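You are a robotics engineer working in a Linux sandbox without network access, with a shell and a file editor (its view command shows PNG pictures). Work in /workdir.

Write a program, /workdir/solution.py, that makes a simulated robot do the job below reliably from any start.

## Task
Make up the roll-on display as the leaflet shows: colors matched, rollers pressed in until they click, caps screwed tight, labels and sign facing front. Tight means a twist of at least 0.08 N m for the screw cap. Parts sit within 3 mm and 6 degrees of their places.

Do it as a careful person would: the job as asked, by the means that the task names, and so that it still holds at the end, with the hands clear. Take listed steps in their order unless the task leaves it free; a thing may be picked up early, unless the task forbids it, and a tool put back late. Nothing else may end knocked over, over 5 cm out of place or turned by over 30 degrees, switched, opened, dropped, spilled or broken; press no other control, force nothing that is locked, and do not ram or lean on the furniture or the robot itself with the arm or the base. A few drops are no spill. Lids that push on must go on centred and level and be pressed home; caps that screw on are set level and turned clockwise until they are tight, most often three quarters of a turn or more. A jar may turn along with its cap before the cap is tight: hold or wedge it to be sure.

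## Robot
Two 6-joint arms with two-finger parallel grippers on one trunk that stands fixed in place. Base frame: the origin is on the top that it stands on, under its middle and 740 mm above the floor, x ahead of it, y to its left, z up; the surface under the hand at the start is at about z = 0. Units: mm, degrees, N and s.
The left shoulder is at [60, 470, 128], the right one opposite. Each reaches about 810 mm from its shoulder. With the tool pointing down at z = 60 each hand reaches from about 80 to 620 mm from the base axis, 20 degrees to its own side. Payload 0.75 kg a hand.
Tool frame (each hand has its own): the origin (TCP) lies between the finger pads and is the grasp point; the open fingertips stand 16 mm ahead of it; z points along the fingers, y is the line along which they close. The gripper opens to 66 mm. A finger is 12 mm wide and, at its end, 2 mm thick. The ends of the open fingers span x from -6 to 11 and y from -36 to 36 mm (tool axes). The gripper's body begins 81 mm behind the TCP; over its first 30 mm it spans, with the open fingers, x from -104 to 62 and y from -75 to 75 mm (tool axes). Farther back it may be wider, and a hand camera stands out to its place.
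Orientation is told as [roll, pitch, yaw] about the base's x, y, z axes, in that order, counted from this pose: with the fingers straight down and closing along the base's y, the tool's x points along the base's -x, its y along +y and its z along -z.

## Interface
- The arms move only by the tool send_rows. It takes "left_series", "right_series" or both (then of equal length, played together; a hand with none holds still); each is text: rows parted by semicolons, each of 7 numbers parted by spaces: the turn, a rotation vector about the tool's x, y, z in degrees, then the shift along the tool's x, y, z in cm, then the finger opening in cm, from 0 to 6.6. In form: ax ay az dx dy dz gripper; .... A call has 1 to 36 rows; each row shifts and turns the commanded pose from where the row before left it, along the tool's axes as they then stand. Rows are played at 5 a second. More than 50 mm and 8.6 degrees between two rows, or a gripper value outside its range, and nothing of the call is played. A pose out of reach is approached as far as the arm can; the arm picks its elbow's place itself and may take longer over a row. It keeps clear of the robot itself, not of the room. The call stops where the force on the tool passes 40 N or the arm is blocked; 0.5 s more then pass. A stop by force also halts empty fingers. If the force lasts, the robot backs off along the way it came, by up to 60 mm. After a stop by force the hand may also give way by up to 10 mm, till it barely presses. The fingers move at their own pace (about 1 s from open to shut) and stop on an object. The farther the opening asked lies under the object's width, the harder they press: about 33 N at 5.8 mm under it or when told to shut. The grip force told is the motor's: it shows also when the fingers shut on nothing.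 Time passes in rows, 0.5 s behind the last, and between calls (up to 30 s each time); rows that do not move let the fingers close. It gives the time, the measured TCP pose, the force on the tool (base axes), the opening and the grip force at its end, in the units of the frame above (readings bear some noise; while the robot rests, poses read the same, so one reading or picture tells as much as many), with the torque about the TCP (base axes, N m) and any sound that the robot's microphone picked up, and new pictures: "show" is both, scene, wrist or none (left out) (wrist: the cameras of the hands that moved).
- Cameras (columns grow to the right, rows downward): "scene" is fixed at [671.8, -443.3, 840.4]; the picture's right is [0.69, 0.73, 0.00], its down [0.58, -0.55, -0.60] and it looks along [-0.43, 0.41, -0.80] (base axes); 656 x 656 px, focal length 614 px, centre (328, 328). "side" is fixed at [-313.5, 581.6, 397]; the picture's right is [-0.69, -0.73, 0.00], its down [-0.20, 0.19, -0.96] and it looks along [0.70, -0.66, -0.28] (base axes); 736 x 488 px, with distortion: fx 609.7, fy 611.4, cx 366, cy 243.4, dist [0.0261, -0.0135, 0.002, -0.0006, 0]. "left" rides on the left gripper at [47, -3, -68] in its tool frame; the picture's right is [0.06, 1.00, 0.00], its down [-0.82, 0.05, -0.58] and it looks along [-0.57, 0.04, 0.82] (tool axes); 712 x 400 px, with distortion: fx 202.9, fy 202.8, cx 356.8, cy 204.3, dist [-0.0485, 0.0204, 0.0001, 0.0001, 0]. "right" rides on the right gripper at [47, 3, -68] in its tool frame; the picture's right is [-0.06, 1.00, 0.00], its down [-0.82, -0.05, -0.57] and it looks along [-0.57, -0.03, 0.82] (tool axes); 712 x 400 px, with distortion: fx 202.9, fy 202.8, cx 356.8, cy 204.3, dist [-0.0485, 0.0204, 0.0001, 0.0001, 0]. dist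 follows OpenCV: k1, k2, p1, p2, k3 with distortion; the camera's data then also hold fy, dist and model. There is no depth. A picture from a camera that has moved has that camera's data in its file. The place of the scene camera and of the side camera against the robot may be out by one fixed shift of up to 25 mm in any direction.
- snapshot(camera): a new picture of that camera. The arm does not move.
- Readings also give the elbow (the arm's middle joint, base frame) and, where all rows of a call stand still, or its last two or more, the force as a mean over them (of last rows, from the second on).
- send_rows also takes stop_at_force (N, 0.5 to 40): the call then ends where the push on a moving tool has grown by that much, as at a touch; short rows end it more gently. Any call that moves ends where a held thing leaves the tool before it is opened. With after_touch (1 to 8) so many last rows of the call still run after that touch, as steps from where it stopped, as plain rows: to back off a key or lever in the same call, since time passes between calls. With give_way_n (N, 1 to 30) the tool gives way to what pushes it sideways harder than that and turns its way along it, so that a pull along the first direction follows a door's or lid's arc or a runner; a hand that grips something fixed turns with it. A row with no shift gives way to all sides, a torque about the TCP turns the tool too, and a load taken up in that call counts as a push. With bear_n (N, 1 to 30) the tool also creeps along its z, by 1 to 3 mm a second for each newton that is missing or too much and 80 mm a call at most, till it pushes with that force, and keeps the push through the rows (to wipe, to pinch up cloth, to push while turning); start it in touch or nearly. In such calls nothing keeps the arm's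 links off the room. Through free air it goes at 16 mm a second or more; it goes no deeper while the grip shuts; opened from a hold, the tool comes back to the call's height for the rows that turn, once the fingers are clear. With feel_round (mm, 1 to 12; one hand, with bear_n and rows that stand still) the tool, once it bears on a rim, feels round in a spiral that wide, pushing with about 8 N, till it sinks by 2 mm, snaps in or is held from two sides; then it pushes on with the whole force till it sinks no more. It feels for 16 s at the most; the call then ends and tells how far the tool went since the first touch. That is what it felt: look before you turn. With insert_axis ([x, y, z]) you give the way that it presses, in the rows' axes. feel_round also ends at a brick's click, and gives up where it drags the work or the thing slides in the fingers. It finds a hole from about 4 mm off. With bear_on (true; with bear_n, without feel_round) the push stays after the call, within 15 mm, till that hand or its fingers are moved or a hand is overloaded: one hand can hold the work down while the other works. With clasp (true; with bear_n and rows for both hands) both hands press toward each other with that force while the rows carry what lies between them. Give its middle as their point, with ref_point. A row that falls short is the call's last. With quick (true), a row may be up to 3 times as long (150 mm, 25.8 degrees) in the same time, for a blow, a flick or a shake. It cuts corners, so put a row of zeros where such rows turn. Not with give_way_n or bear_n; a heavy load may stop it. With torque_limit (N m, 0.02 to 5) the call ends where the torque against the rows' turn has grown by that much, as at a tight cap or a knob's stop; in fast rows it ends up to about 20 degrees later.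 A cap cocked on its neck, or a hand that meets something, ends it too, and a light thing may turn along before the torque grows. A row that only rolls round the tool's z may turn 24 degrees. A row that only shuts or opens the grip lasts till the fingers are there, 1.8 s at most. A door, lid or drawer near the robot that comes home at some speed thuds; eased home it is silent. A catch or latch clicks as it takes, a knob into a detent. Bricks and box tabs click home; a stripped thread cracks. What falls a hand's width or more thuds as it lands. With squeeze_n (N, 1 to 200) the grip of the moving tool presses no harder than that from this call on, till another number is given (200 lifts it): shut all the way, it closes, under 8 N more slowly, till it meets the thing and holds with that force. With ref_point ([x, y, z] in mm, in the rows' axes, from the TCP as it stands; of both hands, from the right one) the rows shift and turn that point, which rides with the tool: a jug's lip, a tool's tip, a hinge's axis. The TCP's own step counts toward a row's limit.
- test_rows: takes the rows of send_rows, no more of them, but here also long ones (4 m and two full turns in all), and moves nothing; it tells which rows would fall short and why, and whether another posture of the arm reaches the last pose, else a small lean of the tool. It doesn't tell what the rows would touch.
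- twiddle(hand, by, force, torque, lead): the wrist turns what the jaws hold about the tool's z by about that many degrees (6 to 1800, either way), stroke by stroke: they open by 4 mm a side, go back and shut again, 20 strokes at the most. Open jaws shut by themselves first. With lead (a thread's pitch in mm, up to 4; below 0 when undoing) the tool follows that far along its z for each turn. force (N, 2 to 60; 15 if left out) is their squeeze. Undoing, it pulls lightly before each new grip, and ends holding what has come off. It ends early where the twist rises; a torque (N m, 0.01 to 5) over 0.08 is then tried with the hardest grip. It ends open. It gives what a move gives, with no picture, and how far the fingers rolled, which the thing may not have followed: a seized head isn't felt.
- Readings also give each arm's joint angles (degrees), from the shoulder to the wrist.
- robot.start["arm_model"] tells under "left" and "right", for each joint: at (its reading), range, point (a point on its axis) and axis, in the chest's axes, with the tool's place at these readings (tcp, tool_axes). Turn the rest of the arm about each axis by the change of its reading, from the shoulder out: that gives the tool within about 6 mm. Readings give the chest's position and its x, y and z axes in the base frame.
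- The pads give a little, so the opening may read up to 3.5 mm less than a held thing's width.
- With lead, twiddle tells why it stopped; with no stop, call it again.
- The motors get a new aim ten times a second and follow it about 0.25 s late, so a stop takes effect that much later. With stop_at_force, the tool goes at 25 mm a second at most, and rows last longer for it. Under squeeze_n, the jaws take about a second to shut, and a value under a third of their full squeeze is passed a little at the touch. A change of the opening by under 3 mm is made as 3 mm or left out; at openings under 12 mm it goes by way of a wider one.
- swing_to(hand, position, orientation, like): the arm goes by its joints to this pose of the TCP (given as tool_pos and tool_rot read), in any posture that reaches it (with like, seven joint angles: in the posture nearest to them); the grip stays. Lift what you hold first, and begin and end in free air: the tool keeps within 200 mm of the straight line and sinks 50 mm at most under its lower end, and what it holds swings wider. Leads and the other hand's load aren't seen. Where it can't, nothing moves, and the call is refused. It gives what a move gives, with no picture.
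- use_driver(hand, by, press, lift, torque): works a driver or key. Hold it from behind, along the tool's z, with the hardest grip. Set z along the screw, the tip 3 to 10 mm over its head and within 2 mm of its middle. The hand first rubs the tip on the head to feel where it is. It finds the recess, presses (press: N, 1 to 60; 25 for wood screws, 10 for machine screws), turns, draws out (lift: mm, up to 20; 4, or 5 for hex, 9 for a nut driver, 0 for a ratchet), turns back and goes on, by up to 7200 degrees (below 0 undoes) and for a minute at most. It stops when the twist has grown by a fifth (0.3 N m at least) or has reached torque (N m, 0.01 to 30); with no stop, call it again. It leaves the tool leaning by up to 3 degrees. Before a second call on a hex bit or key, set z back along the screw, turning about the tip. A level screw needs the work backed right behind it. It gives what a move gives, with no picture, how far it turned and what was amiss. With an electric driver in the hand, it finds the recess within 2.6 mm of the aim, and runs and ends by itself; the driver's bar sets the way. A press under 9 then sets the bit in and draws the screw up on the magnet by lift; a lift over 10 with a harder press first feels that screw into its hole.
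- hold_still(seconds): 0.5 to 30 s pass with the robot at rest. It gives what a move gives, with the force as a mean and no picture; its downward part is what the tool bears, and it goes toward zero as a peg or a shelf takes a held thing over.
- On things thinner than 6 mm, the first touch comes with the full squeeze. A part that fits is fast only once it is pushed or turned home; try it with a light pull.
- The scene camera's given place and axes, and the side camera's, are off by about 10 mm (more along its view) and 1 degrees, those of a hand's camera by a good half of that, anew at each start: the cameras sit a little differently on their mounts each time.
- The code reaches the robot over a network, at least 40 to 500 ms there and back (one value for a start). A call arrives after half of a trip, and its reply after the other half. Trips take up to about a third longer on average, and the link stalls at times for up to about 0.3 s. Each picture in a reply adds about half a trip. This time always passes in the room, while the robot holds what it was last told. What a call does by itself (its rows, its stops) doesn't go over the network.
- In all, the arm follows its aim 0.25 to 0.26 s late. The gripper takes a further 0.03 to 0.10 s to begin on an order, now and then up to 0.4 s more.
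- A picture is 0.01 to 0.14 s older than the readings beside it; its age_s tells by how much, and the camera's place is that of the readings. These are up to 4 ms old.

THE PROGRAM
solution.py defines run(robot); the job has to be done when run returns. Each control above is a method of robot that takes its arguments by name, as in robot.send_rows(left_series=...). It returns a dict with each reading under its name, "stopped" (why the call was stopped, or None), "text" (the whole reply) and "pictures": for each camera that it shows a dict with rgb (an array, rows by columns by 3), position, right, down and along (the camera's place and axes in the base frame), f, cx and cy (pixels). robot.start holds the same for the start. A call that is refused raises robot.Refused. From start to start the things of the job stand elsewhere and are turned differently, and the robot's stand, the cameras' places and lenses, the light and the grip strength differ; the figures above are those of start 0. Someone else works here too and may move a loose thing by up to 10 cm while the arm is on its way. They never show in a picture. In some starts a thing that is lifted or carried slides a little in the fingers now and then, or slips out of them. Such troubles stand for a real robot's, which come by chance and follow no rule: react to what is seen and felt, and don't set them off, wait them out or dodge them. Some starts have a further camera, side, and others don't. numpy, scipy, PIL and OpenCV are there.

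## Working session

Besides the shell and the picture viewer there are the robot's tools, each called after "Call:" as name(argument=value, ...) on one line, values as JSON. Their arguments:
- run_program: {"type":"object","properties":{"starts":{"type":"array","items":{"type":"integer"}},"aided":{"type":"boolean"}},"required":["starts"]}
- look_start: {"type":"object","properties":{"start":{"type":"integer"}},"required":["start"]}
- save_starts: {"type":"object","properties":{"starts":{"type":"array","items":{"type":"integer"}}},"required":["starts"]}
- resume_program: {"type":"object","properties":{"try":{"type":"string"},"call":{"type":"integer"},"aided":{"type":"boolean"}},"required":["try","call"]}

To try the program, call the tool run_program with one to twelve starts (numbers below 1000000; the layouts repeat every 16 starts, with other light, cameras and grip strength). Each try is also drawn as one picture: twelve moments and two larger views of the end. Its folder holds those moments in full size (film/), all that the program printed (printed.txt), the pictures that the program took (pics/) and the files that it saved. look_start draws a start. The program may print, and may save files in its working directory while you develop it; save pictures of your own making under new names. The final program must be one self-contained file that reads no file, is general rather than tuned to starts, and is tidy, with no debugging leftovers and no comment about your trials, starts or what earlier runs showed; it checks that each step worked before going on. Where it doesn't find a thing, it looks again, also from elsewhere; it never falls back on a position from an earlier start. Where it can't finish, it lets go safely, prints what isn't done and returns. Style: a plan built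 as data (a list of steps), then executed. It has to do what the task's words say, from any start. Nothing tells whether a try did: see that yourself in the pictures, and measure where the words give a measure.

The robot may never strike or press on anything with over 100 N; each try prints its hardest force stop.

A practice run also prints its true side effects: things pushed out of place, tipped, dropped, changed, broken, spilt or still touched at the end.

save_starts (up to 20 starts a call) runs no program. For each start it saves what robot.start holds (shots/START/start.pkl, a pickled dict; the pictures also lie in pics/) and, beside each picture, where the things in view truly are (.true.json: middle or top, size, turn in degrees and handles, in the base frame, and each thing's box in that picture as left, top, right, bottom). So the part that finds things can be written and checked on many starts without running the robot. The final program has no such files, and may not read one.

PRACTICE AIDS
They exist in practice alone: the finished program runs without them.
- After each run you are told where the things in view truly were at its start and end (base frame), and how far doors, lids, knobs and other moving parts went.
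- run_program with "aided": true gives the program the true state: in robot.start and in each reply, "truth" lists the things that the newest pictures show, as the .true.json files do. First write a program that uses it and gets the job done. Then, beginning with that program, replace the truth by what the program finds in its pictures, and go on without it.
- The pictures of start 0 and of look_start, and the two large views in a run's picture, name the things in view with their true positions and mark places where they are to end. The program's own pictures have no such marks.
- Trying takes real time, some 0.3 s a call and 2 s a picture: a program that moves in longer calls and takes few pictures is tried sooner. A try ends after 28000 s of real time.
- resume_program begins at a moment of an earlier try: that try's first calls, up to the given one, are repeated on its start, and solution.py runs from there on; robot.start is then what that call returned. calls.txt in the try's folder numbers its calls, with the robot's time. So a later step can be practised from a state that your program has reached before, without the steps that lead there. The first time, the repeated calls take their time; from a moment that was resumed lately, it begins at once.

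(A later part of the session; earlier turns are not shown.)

```bash
cd /workdir && ls && wc -l src/*.py && cat src/10_base.py src/20_view.py
```

```text
__pycache__
boxcal.py
build.py
c1.py
c2.py
c3.pkl
c3.py
c4.py
c5.py
cal0.pkl
cal1.pkl
dev.py
dv.py
ed.py
exp
geo.py
k1.py
k2.py
k3.py
k4.py
k5.pkl
k5.py
k6.py
k7.py
kin0.py
lib.py
montage.py
o.sh
off.py
pics
rackba.pkl
rackba.py
rect.py
runs
shots
solution.py
src
start0
t1.py
t2.py
t3.py
t4.py
t5.py
t6.py
t7.py
v
vis0.py
   154 src/10_base.py
   301 src/20_view.py
   317 src/30_parts.py
   121 src/35_fixtures.py
   152 src/40_arm.py
    89 src/50_room.py
   330 src/60_scene.py
   428 src/70_handling.py
   214 src/80_job.py
  2106 total
"""Make up the roll-on display: bottles, roller plugs, caps and sign, in the leaflet's order.

Everything is found with the two hand cameras. The rack and the robot's own fingers serve to
calibrate cameras and joints. The job is a list of steps (PLAN), each with its own check.
Lengths are in mm, angles in radians unless a name or comment says degrees.
"""
import itertools

import cv2
import numpy as np
from scipy.spatial.transform import Rotation

DEG = np.pi / 180
X, Y, Z = np.eye(3)


class Trouble(Exception):
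    """A step did not go as planned."""


# ---------------------------------------------------------------------------- geometry

def rot(vector):
    vector = np.array(vector, float)
    return Rotation.from_rotvec(vector.reshape(-1, 3)).as_matrix().reshape(vector.shape + (3,))


def pose(turn=np.eye(3), place=(0, 0, 0)):
    turn, place = np.asarray(turn, float), np.asarray(place, float)
    T = np.zeros(np.broadcast_shapes(turn.shape[:-2], place.shape[:-1]) + (4, 4))
    T[..., :3, :3], T[..., :3, 3], T[..., 3, 3] = turn, place, 1
    return T


def shift(x=0.0, y=0.0, z=0.0):
    return pose(place=(x, y, z))


def spin(axis, angle):
    return pose(rot(np.multiply.outer(angle, axis)))


def standing(x, y, yaw=0.0, z=0.0):
    return pose(rot(Z * yaw), (x, y, z))


def inv(T):
    return np.linalg.inv(T)


def exp6(v):
    return pose(rot(v[..., :3]), v[..., 3:6])


def log6(T):
    return np.concatenate([Rotation.from_matrix(T[..., :3, :3]).as_rotvec(), T[..., :3, 3]], -1)


def apply(T, points):
    return np.asarray(points, float) @ np.swapaxes(T[..., :3, :3], -1, -2) + (
        T[:3, 3] if T.ndim == 2 else T[..., None, :3, 3])


def norm(v):
    return np.linalg.norm(v, axis=-1)


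def unit(v):
    return v / (norm(v)[..., None] + 1e-12)


def dot(a, b):
    return (a * b).sum(-1)


def angle_between(a, b):
    return np.arccos(np.clip(dot(unit(a), unit(b)), -1, 1))


def yaw_of(T):
    return np.arctan2(T[1, 0], T[0, 0])


def wrap(angle):
    return (angle + np.pi) % (2 * np.pi) - np.pi


def solve(misfit, start, scale, soft=1.0, rounds=6):
    """Robust Gauss-Newton: the best values, their misfit and their information matrix."""
    v, steps = np.array(start, float), np.diag(np.asarray(scale, float) * 1e-3)
    for _ in range(rounds):
        r = misfit(v)
        J, change = np.stack([misfit(v + step) - r for step in steps], 1) * 1e3, np.zeros(len(v))
        for _ in range(6):
            weighted = J / np.sqrt(1 + ((r + J @ change) / soft) ** 2)[:, None]
            change = -np.linalg.solve(weighted.T @ J + 1e-6 * np.eye(len(v)), weighted.T @ r)
        v += change * scale
        if np.abs(change).max() < .02:
            break
    return v, misfit(v), weighted.T @ J / np.outer(scale, scale)


POSE_SCALE = np.array([.01] * 3 + [1.0] * 3)


# ---------------------------------------------------------------------------- kinematics

AXES = np.array([Z, Y, Y, Z, Y, Z])
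LINKS = np.array([[0, 0, 0], [0, 0, 0], [59.55, 0, 300], [0, 0, 200], [0, 0, 100], [0, 0, 104.75]])
FLANGE, WRIST, FOREARM = 95.0, 199.75, 300.0
UPPER_ARM, CRANK = np.hypot(59.55, 300), np.arctan2(59.55, 300)
JOINT_LOW = np.array([-150, -90, 21, -165, -92, -171]) * DEG
JOINT_HIGH = np.array([150, 66, 168, 165, 120, 171]) * DEG
FINGERS_DOWN = np.diag([-1.0, 1.0, -1.0])


def link_frames(shoulder, q):
    """Frames of the six links and of the tool, for one set of joint angles or many."""
    T, frames = pose(place=shoulder), []
    for j in range(6):
        T = T @ pose(rot(q[..., j, None] * AXES[j]), LINKS[j])
        frames.append(T)
    return np.stack(frames + [T @ shift(z=FLANGE)], -3)


def jacobian(frames):
    axes = np.einsum('jab,jb->ja', frames[:6, :3, :3], AXES)
    return np.vstack([axes.T, np.cross(axes, frames[6, :3, 3] - frames[:6, :3, 3]).T])


def joint_angles(shoulder, T, near=None):
    """Elbow-up joint angles for tool poses; NaN where the wrist is out of reach."""
    wrist = T[..., :3, 3] - WRIST * T[..., :3, 2] - shoulder
    waist, out = np.arctan2(wrist[..., 1], wrist[..., 0]), norm(wrist[..., :2])
    cosine = (dot(wrist, wrist) - UPPER_ARM ** 2 - FOREARM ** 2) / (2 * UPPER_ARM * FOREARM)
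    bend = np.arccos(np.clip(cosine, -1, 1))
    lean = np.arctan2(out, wrist[..., 2]) - np.arctan2(
        FOREARM * np.sin(bend), UPPER_ARM + FOREARM * np.cos(bend))
    M = (spin(Y, -lean - bend) @ spin(Z, -waist) @ T)[..., :3, :3]
    roll = np.arctan2(M[..., 1, 2], M[..., 0, 2])
    side = np.where(np.cos(roll - (0 if near is None else near[..., 3])) < 0, -1, 1)
    q = np.stack([waist, lean - CRANK, bend + CRANK,
                  np.arctan2(side * M[..., 1, 2], side * M[..., 0, 2]),
                  side * np.arccos(np.clip(M[..., 2, 2], -1, 1)),
                  np.arctan2(side * M[..., 2, 1], -side * M[..., 2, 0])], -1)
    if near is not None:
        q = near + wrap(q - near)
    return np.where((np.abs(cosine) <= 1)[..., None], q, np.nan)


def tool_pose(place, yaw=0.0, tilt=0.0, roll=0.0):
    """Fingers down, turned by yaw; tilt swings the fingertips away from the camera's side."""
    return pose(rot(Z * yaw) @ rot(-Y * tilt) @ rot(X * roll) @ FINGERS_DOWN, place)


# ---------------------------------------------------------------------------- pictures

COLORS = ('lavender', 'rose', 'orange', 'lemon', 'mint', 'juniper')
DARK, PALE, OTHER, HIDDEN = 6, 7, -1, -2
LINEAR = (255 * (np.arange(256) / 255) ** 2.2).astype(np.float32)
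FINGER_OUTLINES = (
    [(8.4, 0, 16.6), (8.4, 2.3, 16.6), (-1.6, 0, 16.6), (19, 24, -36), (-29, 7.5, -60), (0, 24, -58)],
    [(31, 6.5, -45), (31, 22, -45), (32, 7, -56), (32, 24, -56), (-29, 7.5, -60), (19, 24, -36),
     (-29, 9, -85), (28, 24, -80)])


def color_classes(rgb):
    """For each pixel an index into COLORS, or DARK, PALE or OTHER, judged against the wood."""
    image = cv2.GaussianBlur(np.float32(rgb), (3, 3), .6)
    red, green, blue = cv2.split(image)
    hue, saturation, value = cv2.split(cv2.cvtColor(image, cv2.COLOR_RGB2HSV))
    chroma = saturation * value
    wood = (hue > 22) & (hue < 50) & (value > 110) & (chroma > 35) & (chroma < 115) & (saturation > .27)
    wood_chroma, wood_value = (np.median(chroma[wood]), np.median(value[wood])) if wood.sum() > 3000 else (75, 165)
    warm = chroma > np.minimum(.62 * value + 9, wood_chroma + 32)
    return np.select([(hue > 245) & (hue <= 295) & (chroma > 10 + .12 * value),
                      (hue > 295) & (hue < 357) & (chroma > 20) & (value > 70),
                      (hue > 8) & (hue <= 42) & warm & (value > 85),
                      (hue > 42) & (hue < 72) & (warm | ((green - blue > 72) & (red < green + 12))) & (value > 60),
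                      (hue > 85) & (hue < 170) & (chroma > 10 + .1 * value),
                      (hue > 200) & (hue <= 245) & (chroma > 12 + .2 * value),
                      value < .45 * wood_value,
                      saturation < .6 * wood_chroma / wood_value], range(8), OTHER).astype(np.int8)


class View:
    """A hand camera's picture, with the joint readings and the finger opening at its time."""

    def __init__(self, arm, picture):
        self.arm, self.q, self.opening = arm, arm.q.copy(), arm.opening
        self.rgb = np.ascontiguousarray(picture['rgb'], np.uint8)
        self.size = np.array(self.rgb.shape[1::-1])
        self.focal = np.array([picture['f'], picture.get('fy', picture['f'])])
        self.centre = np.array([picture['cx'], picture['cy']]) - .5
        self.distortion = np.array(picture.get('dist', np.zeros(5)), float)
        self.linear, self.raw_classes = LINEAR[self.rgb], color_classes(self.rgb)
        self.update()

    def update(self):
        self.tool = self.arm.fk(self.q)
        self.camera = self.tool @ self.arm.mount
        self.eye = self.camera[:3, 3]
        self.classes = np.where(self.finger_mask(), HIDDEN, self.raw_classes).astype(np.int16)

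    def hide(self, corners, color=None):
        """Count everything, or one color, as unseen within the outline of some points."""
        if ((corners - self.eye) @ self.camera[:3, 2]).min() > 15:
            mask = np.zeros(self.classes.shape, np.uint8)
            cv2.fillConvexPoly(mask, cv2.convexHull(np.int32(np.clip(self.project(corners), -3000, 3000))), 1)
            self.classes[(mask > 0) & ((self.classes == color) | (color is None))] = HIDDEN

    def distort(self, m):
        k1, k2, p1, p2, k3 = self.distortion
        x, y = m[..., 0], m[..., 1]
        r2 = np.minimum(x * x + y * y, 9)
        gain = 1 + r2 * (k1 + r2 * (k2 + r2 * k3))
        return np.stack([x * gain + 2 * p1 * x * y + p2 * (r2 + 2 * x * x),
                         y * gain + p1 * (r2 + 2 * y * y) + 2 * p2 * x * y], -1)

    def project(self, points, camera=None):
        camera = self.camera if camera is None else camera
        local = (points - camera[:3, 3]) @ camera[:3, :3]
        slope = np.clip(local[..., :2] / np.maximum(local[..., 2:], 1e-3), -20, 20)
        return self.distort(slope) * self.focal + self.centre

    def rays(self, pixels):
        seen = (np.asarray(pixels, float) - self.centre) / self.focal
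        m = seen.copy()
        for _ in range(15):
            m += .6 * (seen - self.distort(m))
        return np.concatenate([m, np.ones_like(m[..., :1])], -1) @ self.camera[:3, :3].T

    def on_plane(self, pixels, height):
        rays = self.rays(pixels)
        return self.eye + rays * ((height - self.eye[2]) / np.minimum(rays[..., 2:], -1e-3))

    def finger_mask(self):
        mask = np.zeros(self.rgb.shape[:2], np.uint8)
        for outline, side in itertools.product(FINGER_OUTLINES, (1, -1)):
            points = (np.array(outline) + Y * self.opening / 2) * [1, side, 1]
            pairs = np.linspace(points[:, None], points[None], 6).reshape(-1, 3)
            pixels = np.clip(self.project(pairs, self.arm.mount), -3000, 3000)
            cv2.fillConvexPoly(mask, cv2.convexHull(np.int32(np.round(pixels))), 1)
        return cv2.dilate(mask, np.ones((5, 5), np.uint8))

    def inside(self, pixels, margin=4):
        return ((pixels > margin) & (pixels < self.size - 1 - margin)).all(-1)

    def sample(self, image, pixels, method=cv2.INTER_LINEAR):
        grid = np.float32(pixels).reshape(len(pixels), -1, 2)
        values = cv2.remap(image, grid, None, method, borderMode=cv2.BORDER_REPLICATE)
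        return values.reshape(pixels.shape[:-1] + image.shape[2:])

    def colors_at(self, pixels):
        return self.sample(self.rgb, pixels).astype(float)

    def classes_at(self, pixels):
        return np.where(self.inside(pixels, 1), self.sample(self.classes, pixels, cv2.INTER_NEAREST), HIDDEN)

    def classes_of(self, points):
        ahead = (points - self.eye) @ self.camera[:3, 2] > 20
        return np.where(ahead, self.classes_at(self.project(points)), HIDDEN)

    def normals(self, points, along, outward, camera=None):
        """Pixels of edge points, their outward normals, and how wide a mm outward shows."""
        pixels = self.project(points, camera)
        normals = unit(self.project(points + along, camera) - pixels)[:, ::-1] * [-1, 1]
        width = dot(self.project(points + outward, camera) - pixels, normals)
        return pixels, normals * np.where(width < 0, -1, 1)[:, None], np.abs(width)

    def find_edges(self, pixels, normals, reach, sign=None):
        """Strongest step along each normal, in linear light.

        sign +1 asks for brighter outside and -1 for darker; without it, for the inner color's end.
        """
        steps = np.arange(-reach - 1, reach + 1.01, .5)
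        profile = self.sample(self.linear, pixels[:, None] + normals[:, None] * steps[:, None],
                              cv2.INTER_CUBIC)
        change, steps = profile[:, 4:] - profile[:, :-4], steps[2:-2]
        if sign is None:
            inner, outer = profile[:, 1], profile[:, -1]
            share = dot(inner, outer) / (dot(outer, outer) + .06 * dot(inner, inner) + 1e-6)
            strength = np.maximum(-dot(change, unit(inner - outer * share[:, None])[:, None]), 0)
        else:
            strength = norm(change) * (change.sum(-1) * np.reshape(sign, (-1, 1)) >= 0)
        best = np.clip((strength * (1 - .3 * (steps / reach) ** 2)).argmax(1), 1, len(steps) - 2)
        a, b, c = (strength[np.arange(len(pixels)), best + k] for k in (-1, 0, 1))
        offset = steps[best] + .5 * np.clip(.5 * (a - c) / np.minimum(a - 2 * b + c, -1e-6), -1, 1)
        return pixels + normals * offset[:, None], b * ((b >= a) & (b >= c))


def edge_points(edges):
    """Points along straight edges (start, end, count, more fields): places, directions, fields."""
    rows = [(np.add(a, np.subtract(b, a) * (.1 + .8 * (k + .5) / n)), unit(np.subtract(b, a)), *rest)
            for a, b, n, *rest in edges for k in range(n)]
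    return [np.array(column) for column in zip(*rows)]


# ---------------------------------------------------------------------------- calibration

# The rack's frame: on the table under the middle of the row of pockets, x to the rear.
RACK_TOP, RACK_FRONT, RACK_BACK, RACK_HALF = 30.0, -36.3, 58.0, 176.0
POCKET_Y = (2.5 - np.arange(6)) * 58.0
PATCH_X, SLOT_X, STRIP_X = -27.0, 44.3, -126.0
POCKET_FLOOR, POCKET_HALF, STRIP_TOP = 8.0, 16.0, 12.0
FLOORS = (0.0, POCKET_FLOOR, STRIP_TOP, RACK_TOP)
HOLE, NAME, BODY = 10, 11, 12


def rack_edges():
    """Color patches, pockets, slot, name labels and body: edge, outward, kind, side it faces."""
    edges = []

    def rectangle(middle, a, b, counts, kind, facing=None):
        for (u, v), n in zip(((a, b), (b, a)), counts):
            for s in (1, -1):
                edges.append((middle + s * u - v, middle + s * u + v, n, s * unit(u), kind,
                              -s * unit(u) if facing is None else facing))

    for i, y in enumerate(POCKET_Y):
        rectangle(np.array([PATCH_X, y, RACK_TOP]), 7 * X, 22 * Y, (8, 4), i, Z)
        rectangle(np.array([0, y, RACK_TOP]), 17.1 * X, 17.1 * Y, (4, 4), HOLE)
        rectangle(np.array([RACK_FRONT, y, 15.75]), 7.95 * Z, 24 * Y, (4, 2), NAME, -X)
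    rectangle(np.array([SLOT_X, 0, RACK_TOP]), 4.4 * X, 57.1 * Y, (10, 2), HOLE)
    for z, side in ((RACK_TOP, -1), (0, 1)):
        for x, out in ((RACK_BACK, X), (RACK_FRONT, -X)):
            edges.append(((x, -RACK_HALF, z), (x, RACK_HALF, z), 30, out, BODY, side * out))
        for s, (a, b, n) in itertools.product((1, -1), ((RACK_FRONT, -20, 3), (20, RACK_BACK, 6))):
            edges.append(((a, s * RACK_HALF, z), (b, s * RACK_HALF, z), n, s * Y, BODY, side * s * Y))
    return edge_points(edges)


RACK_EDGES = rack_edges()


def finger_edges(opening):
    """The straight outline edges of both fingers, in the tool's frame."""
    lines = (((8.42, 2.28, 16), (15.58, 17.40, -19), 14, (1, .3, 1)),
             ((-2.2, 0.02, 15), (-24.8, 6.41, -48), 14, (0, -1, 0)),
             ((8, -.1, 16.64), (-1.3, -.1, 16.64), 5, (0, -1, 1)))
    return edge_points([(np.add(a, Y * opening / 2) * m, np.add(b, Y * opening / 2) * m, n, out * m)
                        for m in np.array([[1, 1, 1], [1, -1, 1]]) for a, b, n, out in lines])


def measure_fingers(view, reach):
    points, along, outward = finger_edges(view.opening)
    pixels, normals, _ = view.normals(points, along, outward, view.arm.mount)
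    found, strength = view.find_edges(pixels, normals, reach, 1)
    inner, outer = view.colors_at(found - 2.5 * normals), view.colors_at(found + 2.5 * normals)
    good = (inner.max(1) < 85) & (np.ptp(inner, axis=1) < 25) & (outer.max(1) > 115) & (strength > 12)
    return points[good], found[good], normals[good]


def measure_rack(view, camera, reach):
    points, along, outward, kind, facing = RACK_EDGES
    pixels, normals, width = view.normals(points, along, outward, camera)
    to_eye = camera[:3, 3] - points
    found, strength = view.find_edges(pixels, normals, reach, np.where((kind < 6) | (kind == NAME), -1, 1))
    inner, outer = view.colors_at(found - 2.5 * normals), view.colors_at(found + 2.5 * normals)

    def brown(c):
        return (c[:, 0] > c[:, 2] * 1.15 + 3) & (c[:, 0] > c[:, 1] * 1.12) & (c[:, 0] < 170)

    good = np.select(
        [kind == HOLE, kind == NAME, kind == BODY],
        [brown(outer) & (outer[:, 0] > 45) & (inner[:, 0] < .7 * outer[:, 0]),
         brown(outer) & (inner[:, 2] > np.maximum(60, .6 * inner[:, 0])) & (width > .5),
         brown(inner) & (outer[:, 0] > 1.3 * inner[:, 0]) & (outer[:, 0] > 1.2 * outer[:, 2])
         & (outer[:, 0] < 1.4 * outer[:, 1])],
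        brown(outer) & (view.classes_at(found - 2.5 * normals) == kind))
    good &= (view.inside(pixels, 6) & (view.classes_at(found) != HIDDEN) & (dot(to_eye, facing) > 0) & (-to_eye @ camera[:3, 2] > 30)
             & (width > .35) & (strength > 3))
    return points[good], found[good], normals[good]


def spot_rack(view):
    """Rough rack pose and camera pose in the rack's frame, from the row of color patches."""
    patches = []
    for i in range(6):
        count, labels, stats, _ = cv2.connectedComponentsWithStats(np.uint8(view.classes == i))
        for k in np.flatnonzero(stats[1:, 4] >= 25) + 1:
            points = view.on_plane(np.argwhere(labels == k)[:, ::-1], RACK_TOP)
            middle, sides, _ = cv2.minAreaRect(np.float32(points[:, :2]))
            if 34 < max(sides) < 56 and 8 < min(sides) < 22:
                patches.append((i, np.array(middle)))
    row = []
    for (i, a), (j, b) in itertools.combinations(patches, 2):
        step = (a - b) / max(j - i, 1)
        if j > i and abs(norm(step) / 58 - 1) < .2:
            row = max(row, [(k, c) for k, c in patches if norm(c - a + (k - i) * step) < 9], key=len)
    if len(row) < 3:
        return None
    model = np.array([[PATCH_X, POCKET_Y[k], RACK_TOP] for k, _ in row])
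    seen = np.array([[*c, RACK_TOP] for _, c in row])
    rack = spin(Z, np.arctan2(seen[-1, 0] - seen[0, 0], seen[0, 1] - seen[-1, 1]))
    rack[:3, 3] = seen.mean(0) - apply(rack, model.mean(0))
    camera, pixels = inv(rack) @ view.camera, view.project(seen)
    change = solve(lambda v: np.r_[(view.project(model, camera @ exp6(v)) - pixels).ravel(),
                                   v[:3] / .04, v[3:] / 10], np.zeros(6), POSE_SCALE, 3)[0]
    return rack, camera @ exp6(change)


def camera_from_rack(view, camera, reaches):
    """Camera pose in the rack's frame from the rack's edges, with the root of its weight."""
    for reach in reaches:
        points, found, normals = measure_rack(view, camera, reach)
        if len(points) < 40:
            return None
        change, errors, information = solve(
            lambda v: np.r_[dot(view.project(points, camera @ exp6(v)) - found, normals),
                            v[:3] / .05, v[3:] / 10], np.zeros(6), POSE_SCALE, .3, 2)
        camera = camera @ exp6(change)
    if len(points) < 100 or np.median(np.abs(errors)) > .35:
        return None
    spread = np.linalg.inv(information) * .3 ** 2 + np.diag([.05 * DEG] * 3 + [.15] * 3) ** 2
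    return camera, np.linalg.cholesky(np.linalg.inv(spread)).T


def fit_mount(arm, views):
    """First guess of the camera's place on the hand, from the fingers alone."""
    for reach in (24, 14, 8, 4):
        seen = [(view, *measure_fingers(view, reach)) for view in views]
        change = solve(
            lambda v: np.concatenate([dot(view.project(p, arm.nominal_mount @ exp6(v)) - found, n)
                                      for view, p, found, n in seen] + [v[:3] / .005, v[3:] / 4]),
            log6(inv(arm.nominal_mount) @ arm.mount), POSE_SCALE, 1, 2)[0]
        arm.mount = arm.nominal_mount @ exp6(change)


def calibrate(arms, rack, sightings, finger_views):
    """Fit the rack's pose, and each arm's camera mount and joint offsets, to what was seen."""
    fingers = [(view, *measure_fingers(view, 3)) for view in finger_views]
    spread = np.array([.02] * 3 + [6] * 3 + [.03] * 6)

    def misfit(v):
        rack, out = standing(*v[:3]), []
        for arm, p in zip(arms, v[3:].reshape(-1, 12)):
            mount = arm.nominal_mount @ exp6(p[:6])
            own = [s for s in sightings if s[0].arm is arm]
            if own:
                q, cameras, weights = map(np.array, zip(*[(s[0].q, *s[1:]) for s in own]))
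                errors = log6(inv(rack @ cameras) @ link_frames(arm.shoulder, q + p[6:])[:, 6] @ mount)
                out.append((weights @ errors[..., None]).ravel())
            out += [dot(view.project(points, mount) - found, normals) / .4
                    for view, points, found, normals in fingers if view.arm is arm]
            out.append(p / spread)
        return np.concatenate(out)

    start = np.concatenate([[*rack[:2, 3], yaw_of(rack)]]
                           + [np.r_[log6(inv(a.nominal_mount) @ a.mount), a.offsets] for a in arms])
    best = solve(misfit, start, np.r_[1, 1, .01, np.tile(np.r_[POSE_SCALE, [.01] * 6], len(arms))], rounds=12)[0]
    for arm, p in zip(arms, best[3:].reshape(-1, 12)):
        arm.mount, arm.offsets = arm.nominal_mount @ exp6(p[:6]), p[6:]
    return standing(*best[:3])
```

```bash
cd /workdir && cat src/30_parts.py src/35_fixtures.py
```

```text
# ---------------------------------------------------------------------------- shapes of the parts
# A part's frame lies in the middle of its foot, z up as it stands in the display, its front to -x.

class Turned:
    """A round part whose colored body is a stack of cylinders (radius, bottom, top)."""

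    def __init__(self, stack, height, ball=None):
        self.stack, self.height, self.ball = np.array(stack, float), height, ball
        self.radius = self.stack[:, 0].max()
        self.colored_middle = self.stack[-1, 2] / 2

    @staticmethod
    def ring(count):
        angles = np.arange(count) * 2 * np.pi / count
        return np.stack([np.cos(angles), np.sin(angles), 0 * angles], 1)

    def faces(self, eye):
        return [np.vstack([self.ring(12) * r + Z * z for z in (low, high)]) for r, low, high in self.stack]

    def covers(self, eye):
        """What is not colored and lies in front of the colored body."""
        if not self.ball or eye[2] < self.height - self.ball:
            return []
        return [np.vstack([self.ring(10) * self.ball * np.cos(a) + Z * (self.height - self.ball * (1 - np.sin(a)))
                           for a in (.2, .7, 1.2)])]

    def hits(self, eye, points):
        rays, hit = points - eye, False
        a, b = dot(rays[:, :2], rays[:, :2]) + 1e-9, rays[:, :2] @ eye[:2]
        for r, *heights in self.stack:
            square = b * b - a * (eye[:2] @ eye[:2] - r * r)
            root = np.sqrt(np.abs(square))
            ends = np.sort((np.array(heights)[:, None] - eye[2]) / (rays[:, 2] + 1e-9), 0)
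            hit = hit | ((square > 0) & (np.maximum((-b - root) / a, ends[0]) < np.minimum((-b + root) / a, ends[1])))
        return hit

    def outline(self, eye):
        """Points of the colored outline as seen from the eye, with its direction and outward."""
        ring, rows = self.ring(40), []
        for r, low, high in self.stack:
            for z, end in ((low, -1), (high, 1)):
                rows.append((ring * r + Z * z, np.cross(Z, ring), ring * r + Z * end * (high - low) / 2))
            if norm(eye[:2]) > 1.1 * r and high - low > 3:
                heights = np.arange(low + 1.5, high - 1, 1.3)[:, None] * Z
                for side in (1, -1):
                    out = rot(Z * (np.arctan2(eye[1], eye[0]) + side * np.arccos(r / norm(eye[:2])))) @ X
                    rows.append((heights + out * r, 0 * heights + Z, 0 * heights + out))
        points, along, away = (np.vstack(column) for column in zip(*rows))
        outward = unit(np.cross(along, points - eye))
        outward *= np.sign(dot(outward, away))[:, None]
        seen = ~self.hits(eye, points + .12 * outward)
        if self.ball:
            rays, middle = unit(points - eye), Z * (self.height - self.ball) - eye
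            seen &= (norm(np.cross(rays, middle)) > self.ball + .7) | (rays @ middle > norm(points - eye))
        return points[seen], along[seen], outward[seen]


class Bottle:
    """A square bottle with a colored label on each side."""
    height, radius, colored_middle, logo = 76.0, 15.0, 39.0, 46.5
    sides = spin(Z, np.arange(4) * np.pi / 2)
    label = np.array([(-15.1, y, z) for y, z in ((-12.8, 22.2), (12.8, 22.2), (12.8, 55.9), (-12.8, 55.9))])
    edges = edge_points(list(zip(label, np.roll(label, -1, 0), (10, 12, 10, 12), (-Z, Y, Z, -Y))))

    def facing(self, eye, least):
        return [side for side in self.sides if unit(apply(inv(side), eye) - self.label.mean(0))[0] < -least]

    def faces(self, eye):
        return [apply(side, self.label) for side in self.facing(eye, .1)]

    def covers(self, eye):
        return []

    def outline(self, eye):
        points, along, outward = self.edges
        rows = [(apply(s, points), apply(s, along), apply(s, outward)) for s in self.facing(eye, .17)]
        return [np.vstack(column) for column in zip(*rows, [np.zeros((0, 3))] * 3)]


SHAPES = {'bottle': Bottle(),
          'plug': Turned(((7.45, .45, 9), (9.4, 9, 10.5), (8.72, 10.5, 20.75)), 27, ball=7),
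          'cap': Turned(((13.5, .15, 33.95),), 34)}


NECK = Turned(((10, 64, 76),), 76)
PLUGGED_NECK = Turned(((10, 64, 76), (9.4, 76, 77.5), (8.72, 77.5, 87.75)), 94, ball=7)
SEATS = {'plug': 67.0, 'cap': 64.0}  # heights on the bottle when they are home


def resting(kind, x, y, heading, lying, floor=0.0):
    """Pose of a part that stands, or lies with its top toward the heading, centred over (x, y)."""
    shape = SHAPES[kind]
    if not lying:
        return standing(x, y, heading, floor)
    dip = 4 * DEG if kind == 'plug' else 0
    return (standing(x, y, heading, floor + shape.radius - 4 * np.sin(dip)) @ spin(Y, np.pi / 2 + dip)
            @ shift(z=-shape.height / 2))


def middle_of(kind, T):
    return apply(T, Z * SHAPES[kind].height / 2)


def turned_over(kind, T):
    """The pose with the ends of the colored body swapped."""
    return T @ shift(z=2 * SHAPES[kind].colored_middle) @ spin(X, np.pi)


def is_lying(T):
    return abs(T[2, 2]) < .6


def overlap(view, kind, color, T):
    """How well a pose matches the color in a view (0 to 1), and the pixels that say so."""
    local = apply(inv(T), view.eye)
    if (T[:3, 3] - view.eye) @ view.camera[:3, 2] < 25:
        return 0, 0
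    faces = [view.project(apply(T, face)) for face in SHAPES[kind].faces(local)]
    if not faces:
        return 0, 0
    pixels = np.vstack(faces)
    margin = 2 + .15 * np.ptp(pixels, axis=0).min()
    (x0, y0), (x1, y1) = np.int32(np.clip([pixels.min(0) - margin, pixels.max(0) + margin + 1], 0, view.size))
    if x1 <= x0 or y1 <= y0:
        return 0, 0
    classes = view.classes[y0:y1, x0:x1]
    drawn = np.zeros(classes.shape, np.uint8)
    covers = [view.project(apply(T, cover)) for cover in SHAPES[kind].covers(local)]
    for k, face in enumerate(faces + covers):
        corners = face.mean(0) + (face - face.mean(0)) * (1 - .45 / max(norm(face - face.mean(0)).mean(), 1))
        cv2.fillConvexPoly(drawn, cv2.convexHull(np.int32((corners - (x0, y0)) * 16)), int(k < len(faces)), shift=4)
    drawn, seen = (drawn > 0) & (classes != HIDDEN), classes == color
    return (drawn & seen).sum() / max((drawn | seen).sum(), 1), drawn.sum()


def agreement(views, kind, color, T):
    """Overlap in the better views; a part may be hidden behind another one in the rest."""
    scores = np.array([overlap(view, kind, color, T) for view in views], float).reshape(-1, 2)
    scores = scores[scores[:, 1] >= 25]
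    if not len(scores):
        return 0.0
    weights = np.sqrt(scores[:, 1]) * (.15 + scores[:, 0])
    return weights @ scores[:, 0] / (weights.sum() + 1.5)


EDGE_BIAS = .18  # pixels by which a colored outline shows too far in


def measure_outline(view, kind, color, T, reach):
    """Where the part's colored outline is found in a view, within reach mm of the pose."""
    points, along, outward = SHAPES[kind].outline(apply(inv(T), view.eye))
    if len(points):
        camera = inv(T) @ view.camera
        pixels, normals, width = view.normals(points, along, outward, camera)
        span = int(np.clip(reach * np.median(width), 2, 30)) + 3
        steps = np.arange(-span, span + 1.0)
        own = view.classes_at(pixels[:, None] + normals[:, None] * steps[:, None]) == color
        sums = np.cumsum(np.pad(own, ((0, 0), (1, 0))), 1)
        drop = 2 * sums[:, 3:-3] - sums[:, :-6] - sums[:, 6:]
        offsets = steps[3:-2] - .5
        best = (drop - .9 * np.abs(offsets) / span).argmax(1)
        found, strength = view.find_edges(pixels + normals * offsets[best][:, None], normals, 2.5)
        good = ((drop[np.arange(len(best)), best] >= 2) & (strength > 2) & view.inside(found)
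                & (view.classes_at(found + 2 * normals) != HIDDEN) & (view.classes_at(found - 2 * normals) == color))
        return points[good], (found + EDGE_BIAS * normals)[good], normals[good]
    return points, np.zeros((0, 2)), np.zeros((0, 2))


# How far a pose may be off: turns about x, y, z, then shifts along them.
ON_TABLE = np.array([.4 * DEG, .4 * DEG, 25 * DEG, 15, 15, .4])
CLOSE_UP = np.array([.2 * DEG, .2 * DEG, 25 * DEG, 15, 15, .8])
IN_HAND = np.array([.4 * DEG, .8 * DEG, .4 * DEG, 2, .3, 1.5])
SLIPPED = np.array([.8 * DEG, 6 * DEG, .8 * DEG, 6, .3, 6])
IN_RACK = np.array([.1 * DEG, .1 * DEG, .5 * DEG, 2.5, 2.5, 1])


def fit_pose(views, measure, T, frame, spread, reaches=(5, 2.5, 1.2, 1)):
    """Move a pose about a frame, within a spread, till its edges lie on those that are measured.

    All edges may show a little too far out or in. Gives the pose and the number of edge points
    that agree with it.
    """
    def moved(v):
        return frame @ exp6(v) @ inv(frame) @ T

    change, count, spread = np.zeros(7), 0, np.r_[spread, .25]
    for reach in reaches:
        seen = [(view, *measure(view, moved(change), reach)) for view in views]
        if sum(len(s[1]) for s in seen) < 8:
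            return T, 0

        def misfit(v):
            now = moved(v)
            return np.concatenate([(dot(view.project(apply(now, points)) - found, normals) + v[6]) / .6
                                   for view, points, found, normals in seen] + [np.repeat(v / spread / 3, 9)])

        change, errors, _ = solve(misfit, change, np.r_[POSE_SCALE, 1], 1, 2)
        count = (np.abs(errors[:-63]) < 2).sum()
    return moved(change), count


def fit_part(views, kind, color, T, spread=ON_TABLE, frame=None, reaches=(5, 2.5, 1.2, 1)):
    if frame is None:
        frame = pose(place=middle_of(kind, T))
        spread = spread * [1, 1, 1 if kind == 'bottle' or is_lying(T) else .004, 1, 1, 1]
    return fit_pose(views, lambda view, now, reach: measure_outline(view, kind, color, now, reach),
                    T, frame, spread, reaches)


def best_views(views, kind, color, T, count):
    scores = [np.prod(np.power(overlap(view, kind, color, T), (1, .5))) for view in views]
    return [views[i] for i in np.argsort(scores)[::-1][:count] if scores[i] > 0]


def color_blobs(view, color):
    mask = cv2.morphologyEx(np.uint8(view.classes == color), cv2.MORPH_CLOSE, np.ones((3, 3), np.uint8))
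    _, _, stats, middles = cv2.connectedComponentsWithStats(mask)
    return [(middle, area) for middle, area in zip(middles[1:], stats[1:, 4]) if area >= 20]


def open_views(views, kind, T, ground):
    """The views in which the ground doesn't hide a part."""
    point = apply(T, Z * (SHAPES[kind].colored_middle + 8 * (not is_lying(T))))
    eyes = np.array([view.eye for view in views])
    rays = point + unit(eyes - point)[:, None] * np.arange(3, 60, 3.0)[:, None]
    return [view for view, free in zip(views, (ground(rays) < rays[..., 2]).all(1)) if free]


def guess_poses(views, kind, color, ground, allowed):
    """Rough poses at rest (score, pose, lying, floor) for the blobs of a color, the best first."""
    shape, guesses = SHAPES[kind], []
    for view in views:
        for (pixel, area), lying, floor in itertools.product(color_blobs(view, color), (False, True), FLOORS):
            place = view.on_plane(pixel, floor + (shape.radius if lying else shape.colored_middle))
            if kind == 'bottle':
                place += unit((place - view.eye) * [1, 1, 0]) * (-8 if lying else 12)
            if norm(place - view.eye) < 560 and ground(place) == floor and allowed(place):
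                T = resting(kind, *place[:2], np.arctan2(*(place - view.eye)[1::-1]), lying, floor)
                score, pixels = overlap(view, kind, color, T)
                if score > .15 and .3 < area / pixels < 2.5:
                    guesses.append((np.sqrt(area) * score, T, lying, floor))
    rough = []
    for _, T, lying, floor in sorted(guesses, key=lambda g: -g[0]):
        if not any(lying == way and norm(T[:3, 3] - other[:3, 3]) < 9 for _, other, way, _ in rough):
            rough.append((agreement(open_views(views, kind, T, ground), kind, color, T), T, lying, floor))
    return sorted(rough, key=lambda g: -g[0])


def search_part(views, kind, color, ground, allowed, spread=ON_TABLE):
    """Poses at rest that match the views, as (score, pose), the best first.

    ground(points) is the height of what a part would rest on; allowed(place) limits the search.
    """
    found, tried = [], []
    for rough, T, lying, floor in guess_poses(views, kind, color, ground, allowed):
        place = middle_of(kind, T)
        if len(tried) > 7 or rough < .12:
            break
        if sum(way == lying and norm(place - other) < 25 for other, way in tried) > 1:
            continue
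        tried.append((place, lying))
        shown = open_views(views, kind, T, ground)
        near = best_views(shown, kind, color, T, 4)
        headings = np.arange(0, 360 if lying else 90 if kind == 'bottle' else 1, 22.5) * DEG
        options = sorted((resting(kind, *place[:2], heading, lying, floor) for heading in headings),
                         key=lambda option: -agreement(near, kind, color, option))
        for option in options[:3 if lying else 1]:
            option = fit_part(near, kind, color, option, spread)[0]
            if abs(middle_of(kind, option)[2] - place[2]) < 7:
                found.append((agreement(shown, kind, color, option), option))
    return sorted(found, key=lambda f: -f[0])


def logo_shares(aligned, color):
    """For each side of a bottle, how much of the logo's spot is not colored; NaN if unseen.

    aligned holds views, each with the bottle's pose as it shows it.
    """
    spot = np.array([(-15.1, y, Bottle.logo + z) for y in range(-4, 5) for z in range(-4, 5)], float)
    rim = np.array([(-15.1, y, z) for y in (-10.5, -9, 9, 10.5) for z in np.arange(43, 54, 1.5)])
    sums, weights = np.zeros(4), np.zeros(4)
    for (view, T), k in itertools.product(aligned, range(4)):
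        side = T @ Bottle.sides[k]
        eye = apply(inv(side), view.eye) - spot.mean(0)
        inner, outer = view.classes_of(apply(side, spot)), view.classes_of(apply(side, rim))
        size = -eye[0] / dot(eye, eye) * 13 * view.focal[0]
        if -unit(eye)[0] > .25 and size > 3.5 and (outer == color).mean() > .7 and (inner != HIDDEN).all():
            sums[k] += size ** 2 * (inner != color).mean()
            weights[k] += size ** 2
    return sums / np.where(weights > 0, weights, np.nan)


def neck_evidence(aligned):
    """Above 0 where a lying bottle's broad foot is at the foot of its pose."""
    corners = np.vstack([apply(side, [(-12, -12, z) for z in (5, 8, 11)]) for side in Bottle.sides])
    return sum(sign * (view.classes_of(apply(way, corners)) == DARK).mean()
               for view, T in aligned for sign, way in ((1, T), (-1, turned_over('bottle', T))))


def end_evidence(aligned, kind, color):
    """Above 0 where a lying plug's ball, or a lying cap's closed end, is at the top of its pose."""
    total = 0.0
    for (view, T), sign in itertools.product(aligned, (1, -1)):
        way = T if sign > 0 else turned_over(kind, T)
        eye = apply(inv(way), view.eye)
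        size = min(view.focal[0] / norm(eye), 1.6) ** 2
        if kind == 'plug' and unit(eye - Z * 24)[2] > -.35:
            classes = view.classes_of(apply(way, np.vstack([Turned.ring(8) * r + Z * 24 for r in (1, 2.5)])))
            total += sign * size * (np.isin(classes, (DARK, PALE)).mean() - (classes == color).mean())
        elif kind == 'cap' and unit(eye)[2] < -.35:
            disc = apply(way, np.vstack([Turned.ring(16) * r for r in (3, 6, 9)]))
            rim = apply(way, Turned.ring(24) * 12.4)
            if (view.classes_of(rim) == color).mean() > .6 and (view.classes_of(disc) != HIDDEN).all():
                inner, outer = (view.colors_at(view.project(p)).max(1) for p in (disc, rim))
                total += sign * size * np.clip((.8 - np.percentile(inner, 35) / np.median(outer)) / .15, -1, 1)
    return total


# ---------------------------------------------------------------------------- sign, holder and leaflet

SIGN_BOX = np.array([(-3, -55, 0), (3, 55, 140.0)])
HOLDER_BOX = np.array([(-24, -60, 0), (24, 60, 24.0)])
SIGN_LOGO, LOGO_RADIUS, SIGN_FOOT = np.array([-3, 0, 123.0]), 12.5, 6.0
LEAFLET_LEAN, LEAFLET_HALF, LEAFLET_LENGTH = 25 * DEG, 210.0, 300.0


def class_share(views, points, wanted, farthest=520):
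    """For each point, the share of the views that show it in a class."""
    classes = np.array([np.where(norm(points - view.eye) < farthest, view.classes_of(points), HIDDEN)
                        for view in views])
    return (classes == wanted).sum(0) / ((classes != HIDDEN).sum(0) + .5)


def level_grid(xs, ys, z):
    return np.stack(np.broadcast_arrays(xs[:, None], ys, z), -1).astype(float)


def box_outline(box, eye, spacing=4.0):
    """Points of a box's outline as seen from the eye, with its direction and outward."""
    edges, axes = [], np.eye(3)
    for a, (i, j) in itertools.product(range(3), itertools.product((0, 1), repeat=2)):
        b, c = (a + 1) % 3, (a + 2) % 3
        shown = [(eye[k] - box[side, k]) * (2 * side - 1) > 0 for k, side in ((b, i), (c, j))]
        if shown[0] != shown[1]:
            start, end = (axes[a] * box[k, a] + axes[b] * box[i, b] + axes[c] * box[j, c] for k in (0, 1))
            outward = unit(np.cross(axes[a], start - eye))
            edges.append((start, end, int(norm(end - start) / spacing) + 1,
                          outward * np.sign(outward @ (start - box.mean(0)))))
    return edge_points(edges)


def measure_steps(view, T, edges, reach, dark=True):
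    """Edges found within reach mm: of a dark thing on lighter ground, or of a light plate."""
    points, along, outward = edges
    if not len(points):
        return points, np.zeros((0, 2)), np.zeros((0, 2))
    pixels, normals, width = view.normals(points, along, outward, inv(T) @ view.camera)
    found, strength = view.find_edges(pixels, normals, np.clip(reach * np.median(width), 2, 25), int(dark))
    inner, outer = found - 2.5 * normals, found + 2.5 * normals
    good = (view.colors_at(inner).max(1) < .55 * view.colors_at(outer).max(1) if dark
            else view.classes_at(inner) == OTHER)
    good &= (view.classes_at(outer) != HIDDEN) & (view.classes_of(apply(T, points)) != HIDDEN) & (strength > 9)
    return points[good], found[good], normals[good]


def measure_silhouette(view, shape, T, reach):
    return measure_steps(view, T, shape.outline(apply(inv(T), view.eye)), reach)


def joined(*measures):
    return [np.vstack(column) for column in zip(*measures)]


def measure_holder(view, T, reach):
    eye = apply(inv(T), view.eye)
    near_half = HOLDER_BOX.copy()
    near_half[int(eye[0] < 0), 0] = 4 * np.sign(eye[0])
    return measure_steps(view, T, box_outline(near_half, eye), reach)


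def measure_sign(view, T, reach):
    eye = apply(inv(T), view.eye)
    seen = [measure_steps(view, T, box_outline(SIGN_BOX, eye), min(reach, 4), False)]
    if unit(eye - SIGN_LOGO)[0] < -.3:
        ring = Turned.ring(40)[:, [2, 0, 1]]
        seen.append(measure_steps(view, T, (SIGN_LOGO + LOGO_RADIUS * ring, np.cross(X, ring), ring), reach))
    return joined(*seen)


def logo_contrast(views, T):
    """Near 1 where the views show the sign's dark logo on its light front."""
    ring = Turned.ring(20)[:, [2, 0, 1]]
    facing = [view for view in views if unit(apply(inv(T), view.eye) - SIGN_LOGO)[0] < -.3]
    scores = [0.0]
    for view in facing:
        inner, outer = (view.classes_of(apply(T, SIGN_LOGO + r * ring)) for r in (10, 15))
        scores.append((inner == DARK).mean() + (outer == OTHER).mean() - 1)
    return max(scores)


def fit_sign(views, T, spread, frame):
    return fit_pose(views, measure_sign, T, frame, spread, (8, 4, 2, 1.2))[0]


def find_holder(views, free):
    """Pose of the sign's holder, its front toward the views; None if it isn't seen.

    free(points) tells where it may stand.
    """
    cell, xs, ys = 4.0, np.arange(0, 680, 4.0), np.arange(-620, 620, 4.0)
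    grid = level_grid(xs, ys, HOLDER_BOX[1, 2])
    dark = np.float32(class_share(views, grid, DARK))
    offsets, options = level_grid(*[np.arange(-22, 23) * cell] * 2, 0), []
    for yaw in np.arange(-90, 90, 6) * DEG:
        across, along = np.abs(offsets @ rot(Z * yaw)).transpose(2, 0, 1)[:2]
        inner = (across < 10) & (along < 58)
        outer = (across < 50) & (along < 84) & ((across > 36) | (along > 68))
        match = cv2.filter2D(dark, -1, np.float32(inner / inner.sum() - outer / outer.sum())) * free(grid)
        options.append((match.max(), standing(*grid.reshape(-1, 3)[match.argmax(), :2], yaw)))
    match, T = max(options, key=lambda option: option[0])
    near = sorted((view for view in views if view.classes_of(T[None, :3, 3] + 24 * Z)[0] == DARK),
                  key=lambda view: norm(view.eye - T[:3, 3]))[:5]
    if match < .4 or not near:
        return None
    behind = np.mean([apply(inv(T), view.eye)[0] for view in near]) > 0
    T = T @ spin(Z, np.pi * behind) @ shift(x=14)
    return fit_pose(near, measure_holder, T, T, ON_TABLE * [1, 1, 1, 1, 1, 4], (10, 5, 2, 1.5))[0]


def find_leaflet(views, rack):
    """Frame in the middle of the leaflet's lower edge; None if it isn't seen."""
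    xs, ys = np.arange(RACK_BACK + 6, 330, 2.0), np.arange(-460, 460, 4.0)
    pale = np.float32(class_share(views, apply(rack, level_grid(xs, ys, 0)), PALE))
    behind = cv2.blur(pale, (int(2 * LEAFLET_HALF / 4), 9), anchor=(-1, 0), borderType=cv2.BORDER_CONSTANT)
    step = behind[9:] - behind[:-9]
    i, j = np.unravel_index(step.argmax(), step.shape)
    return rack @ shift(xs[i + 9], ys[j]) if step.max() > .25 else None
```

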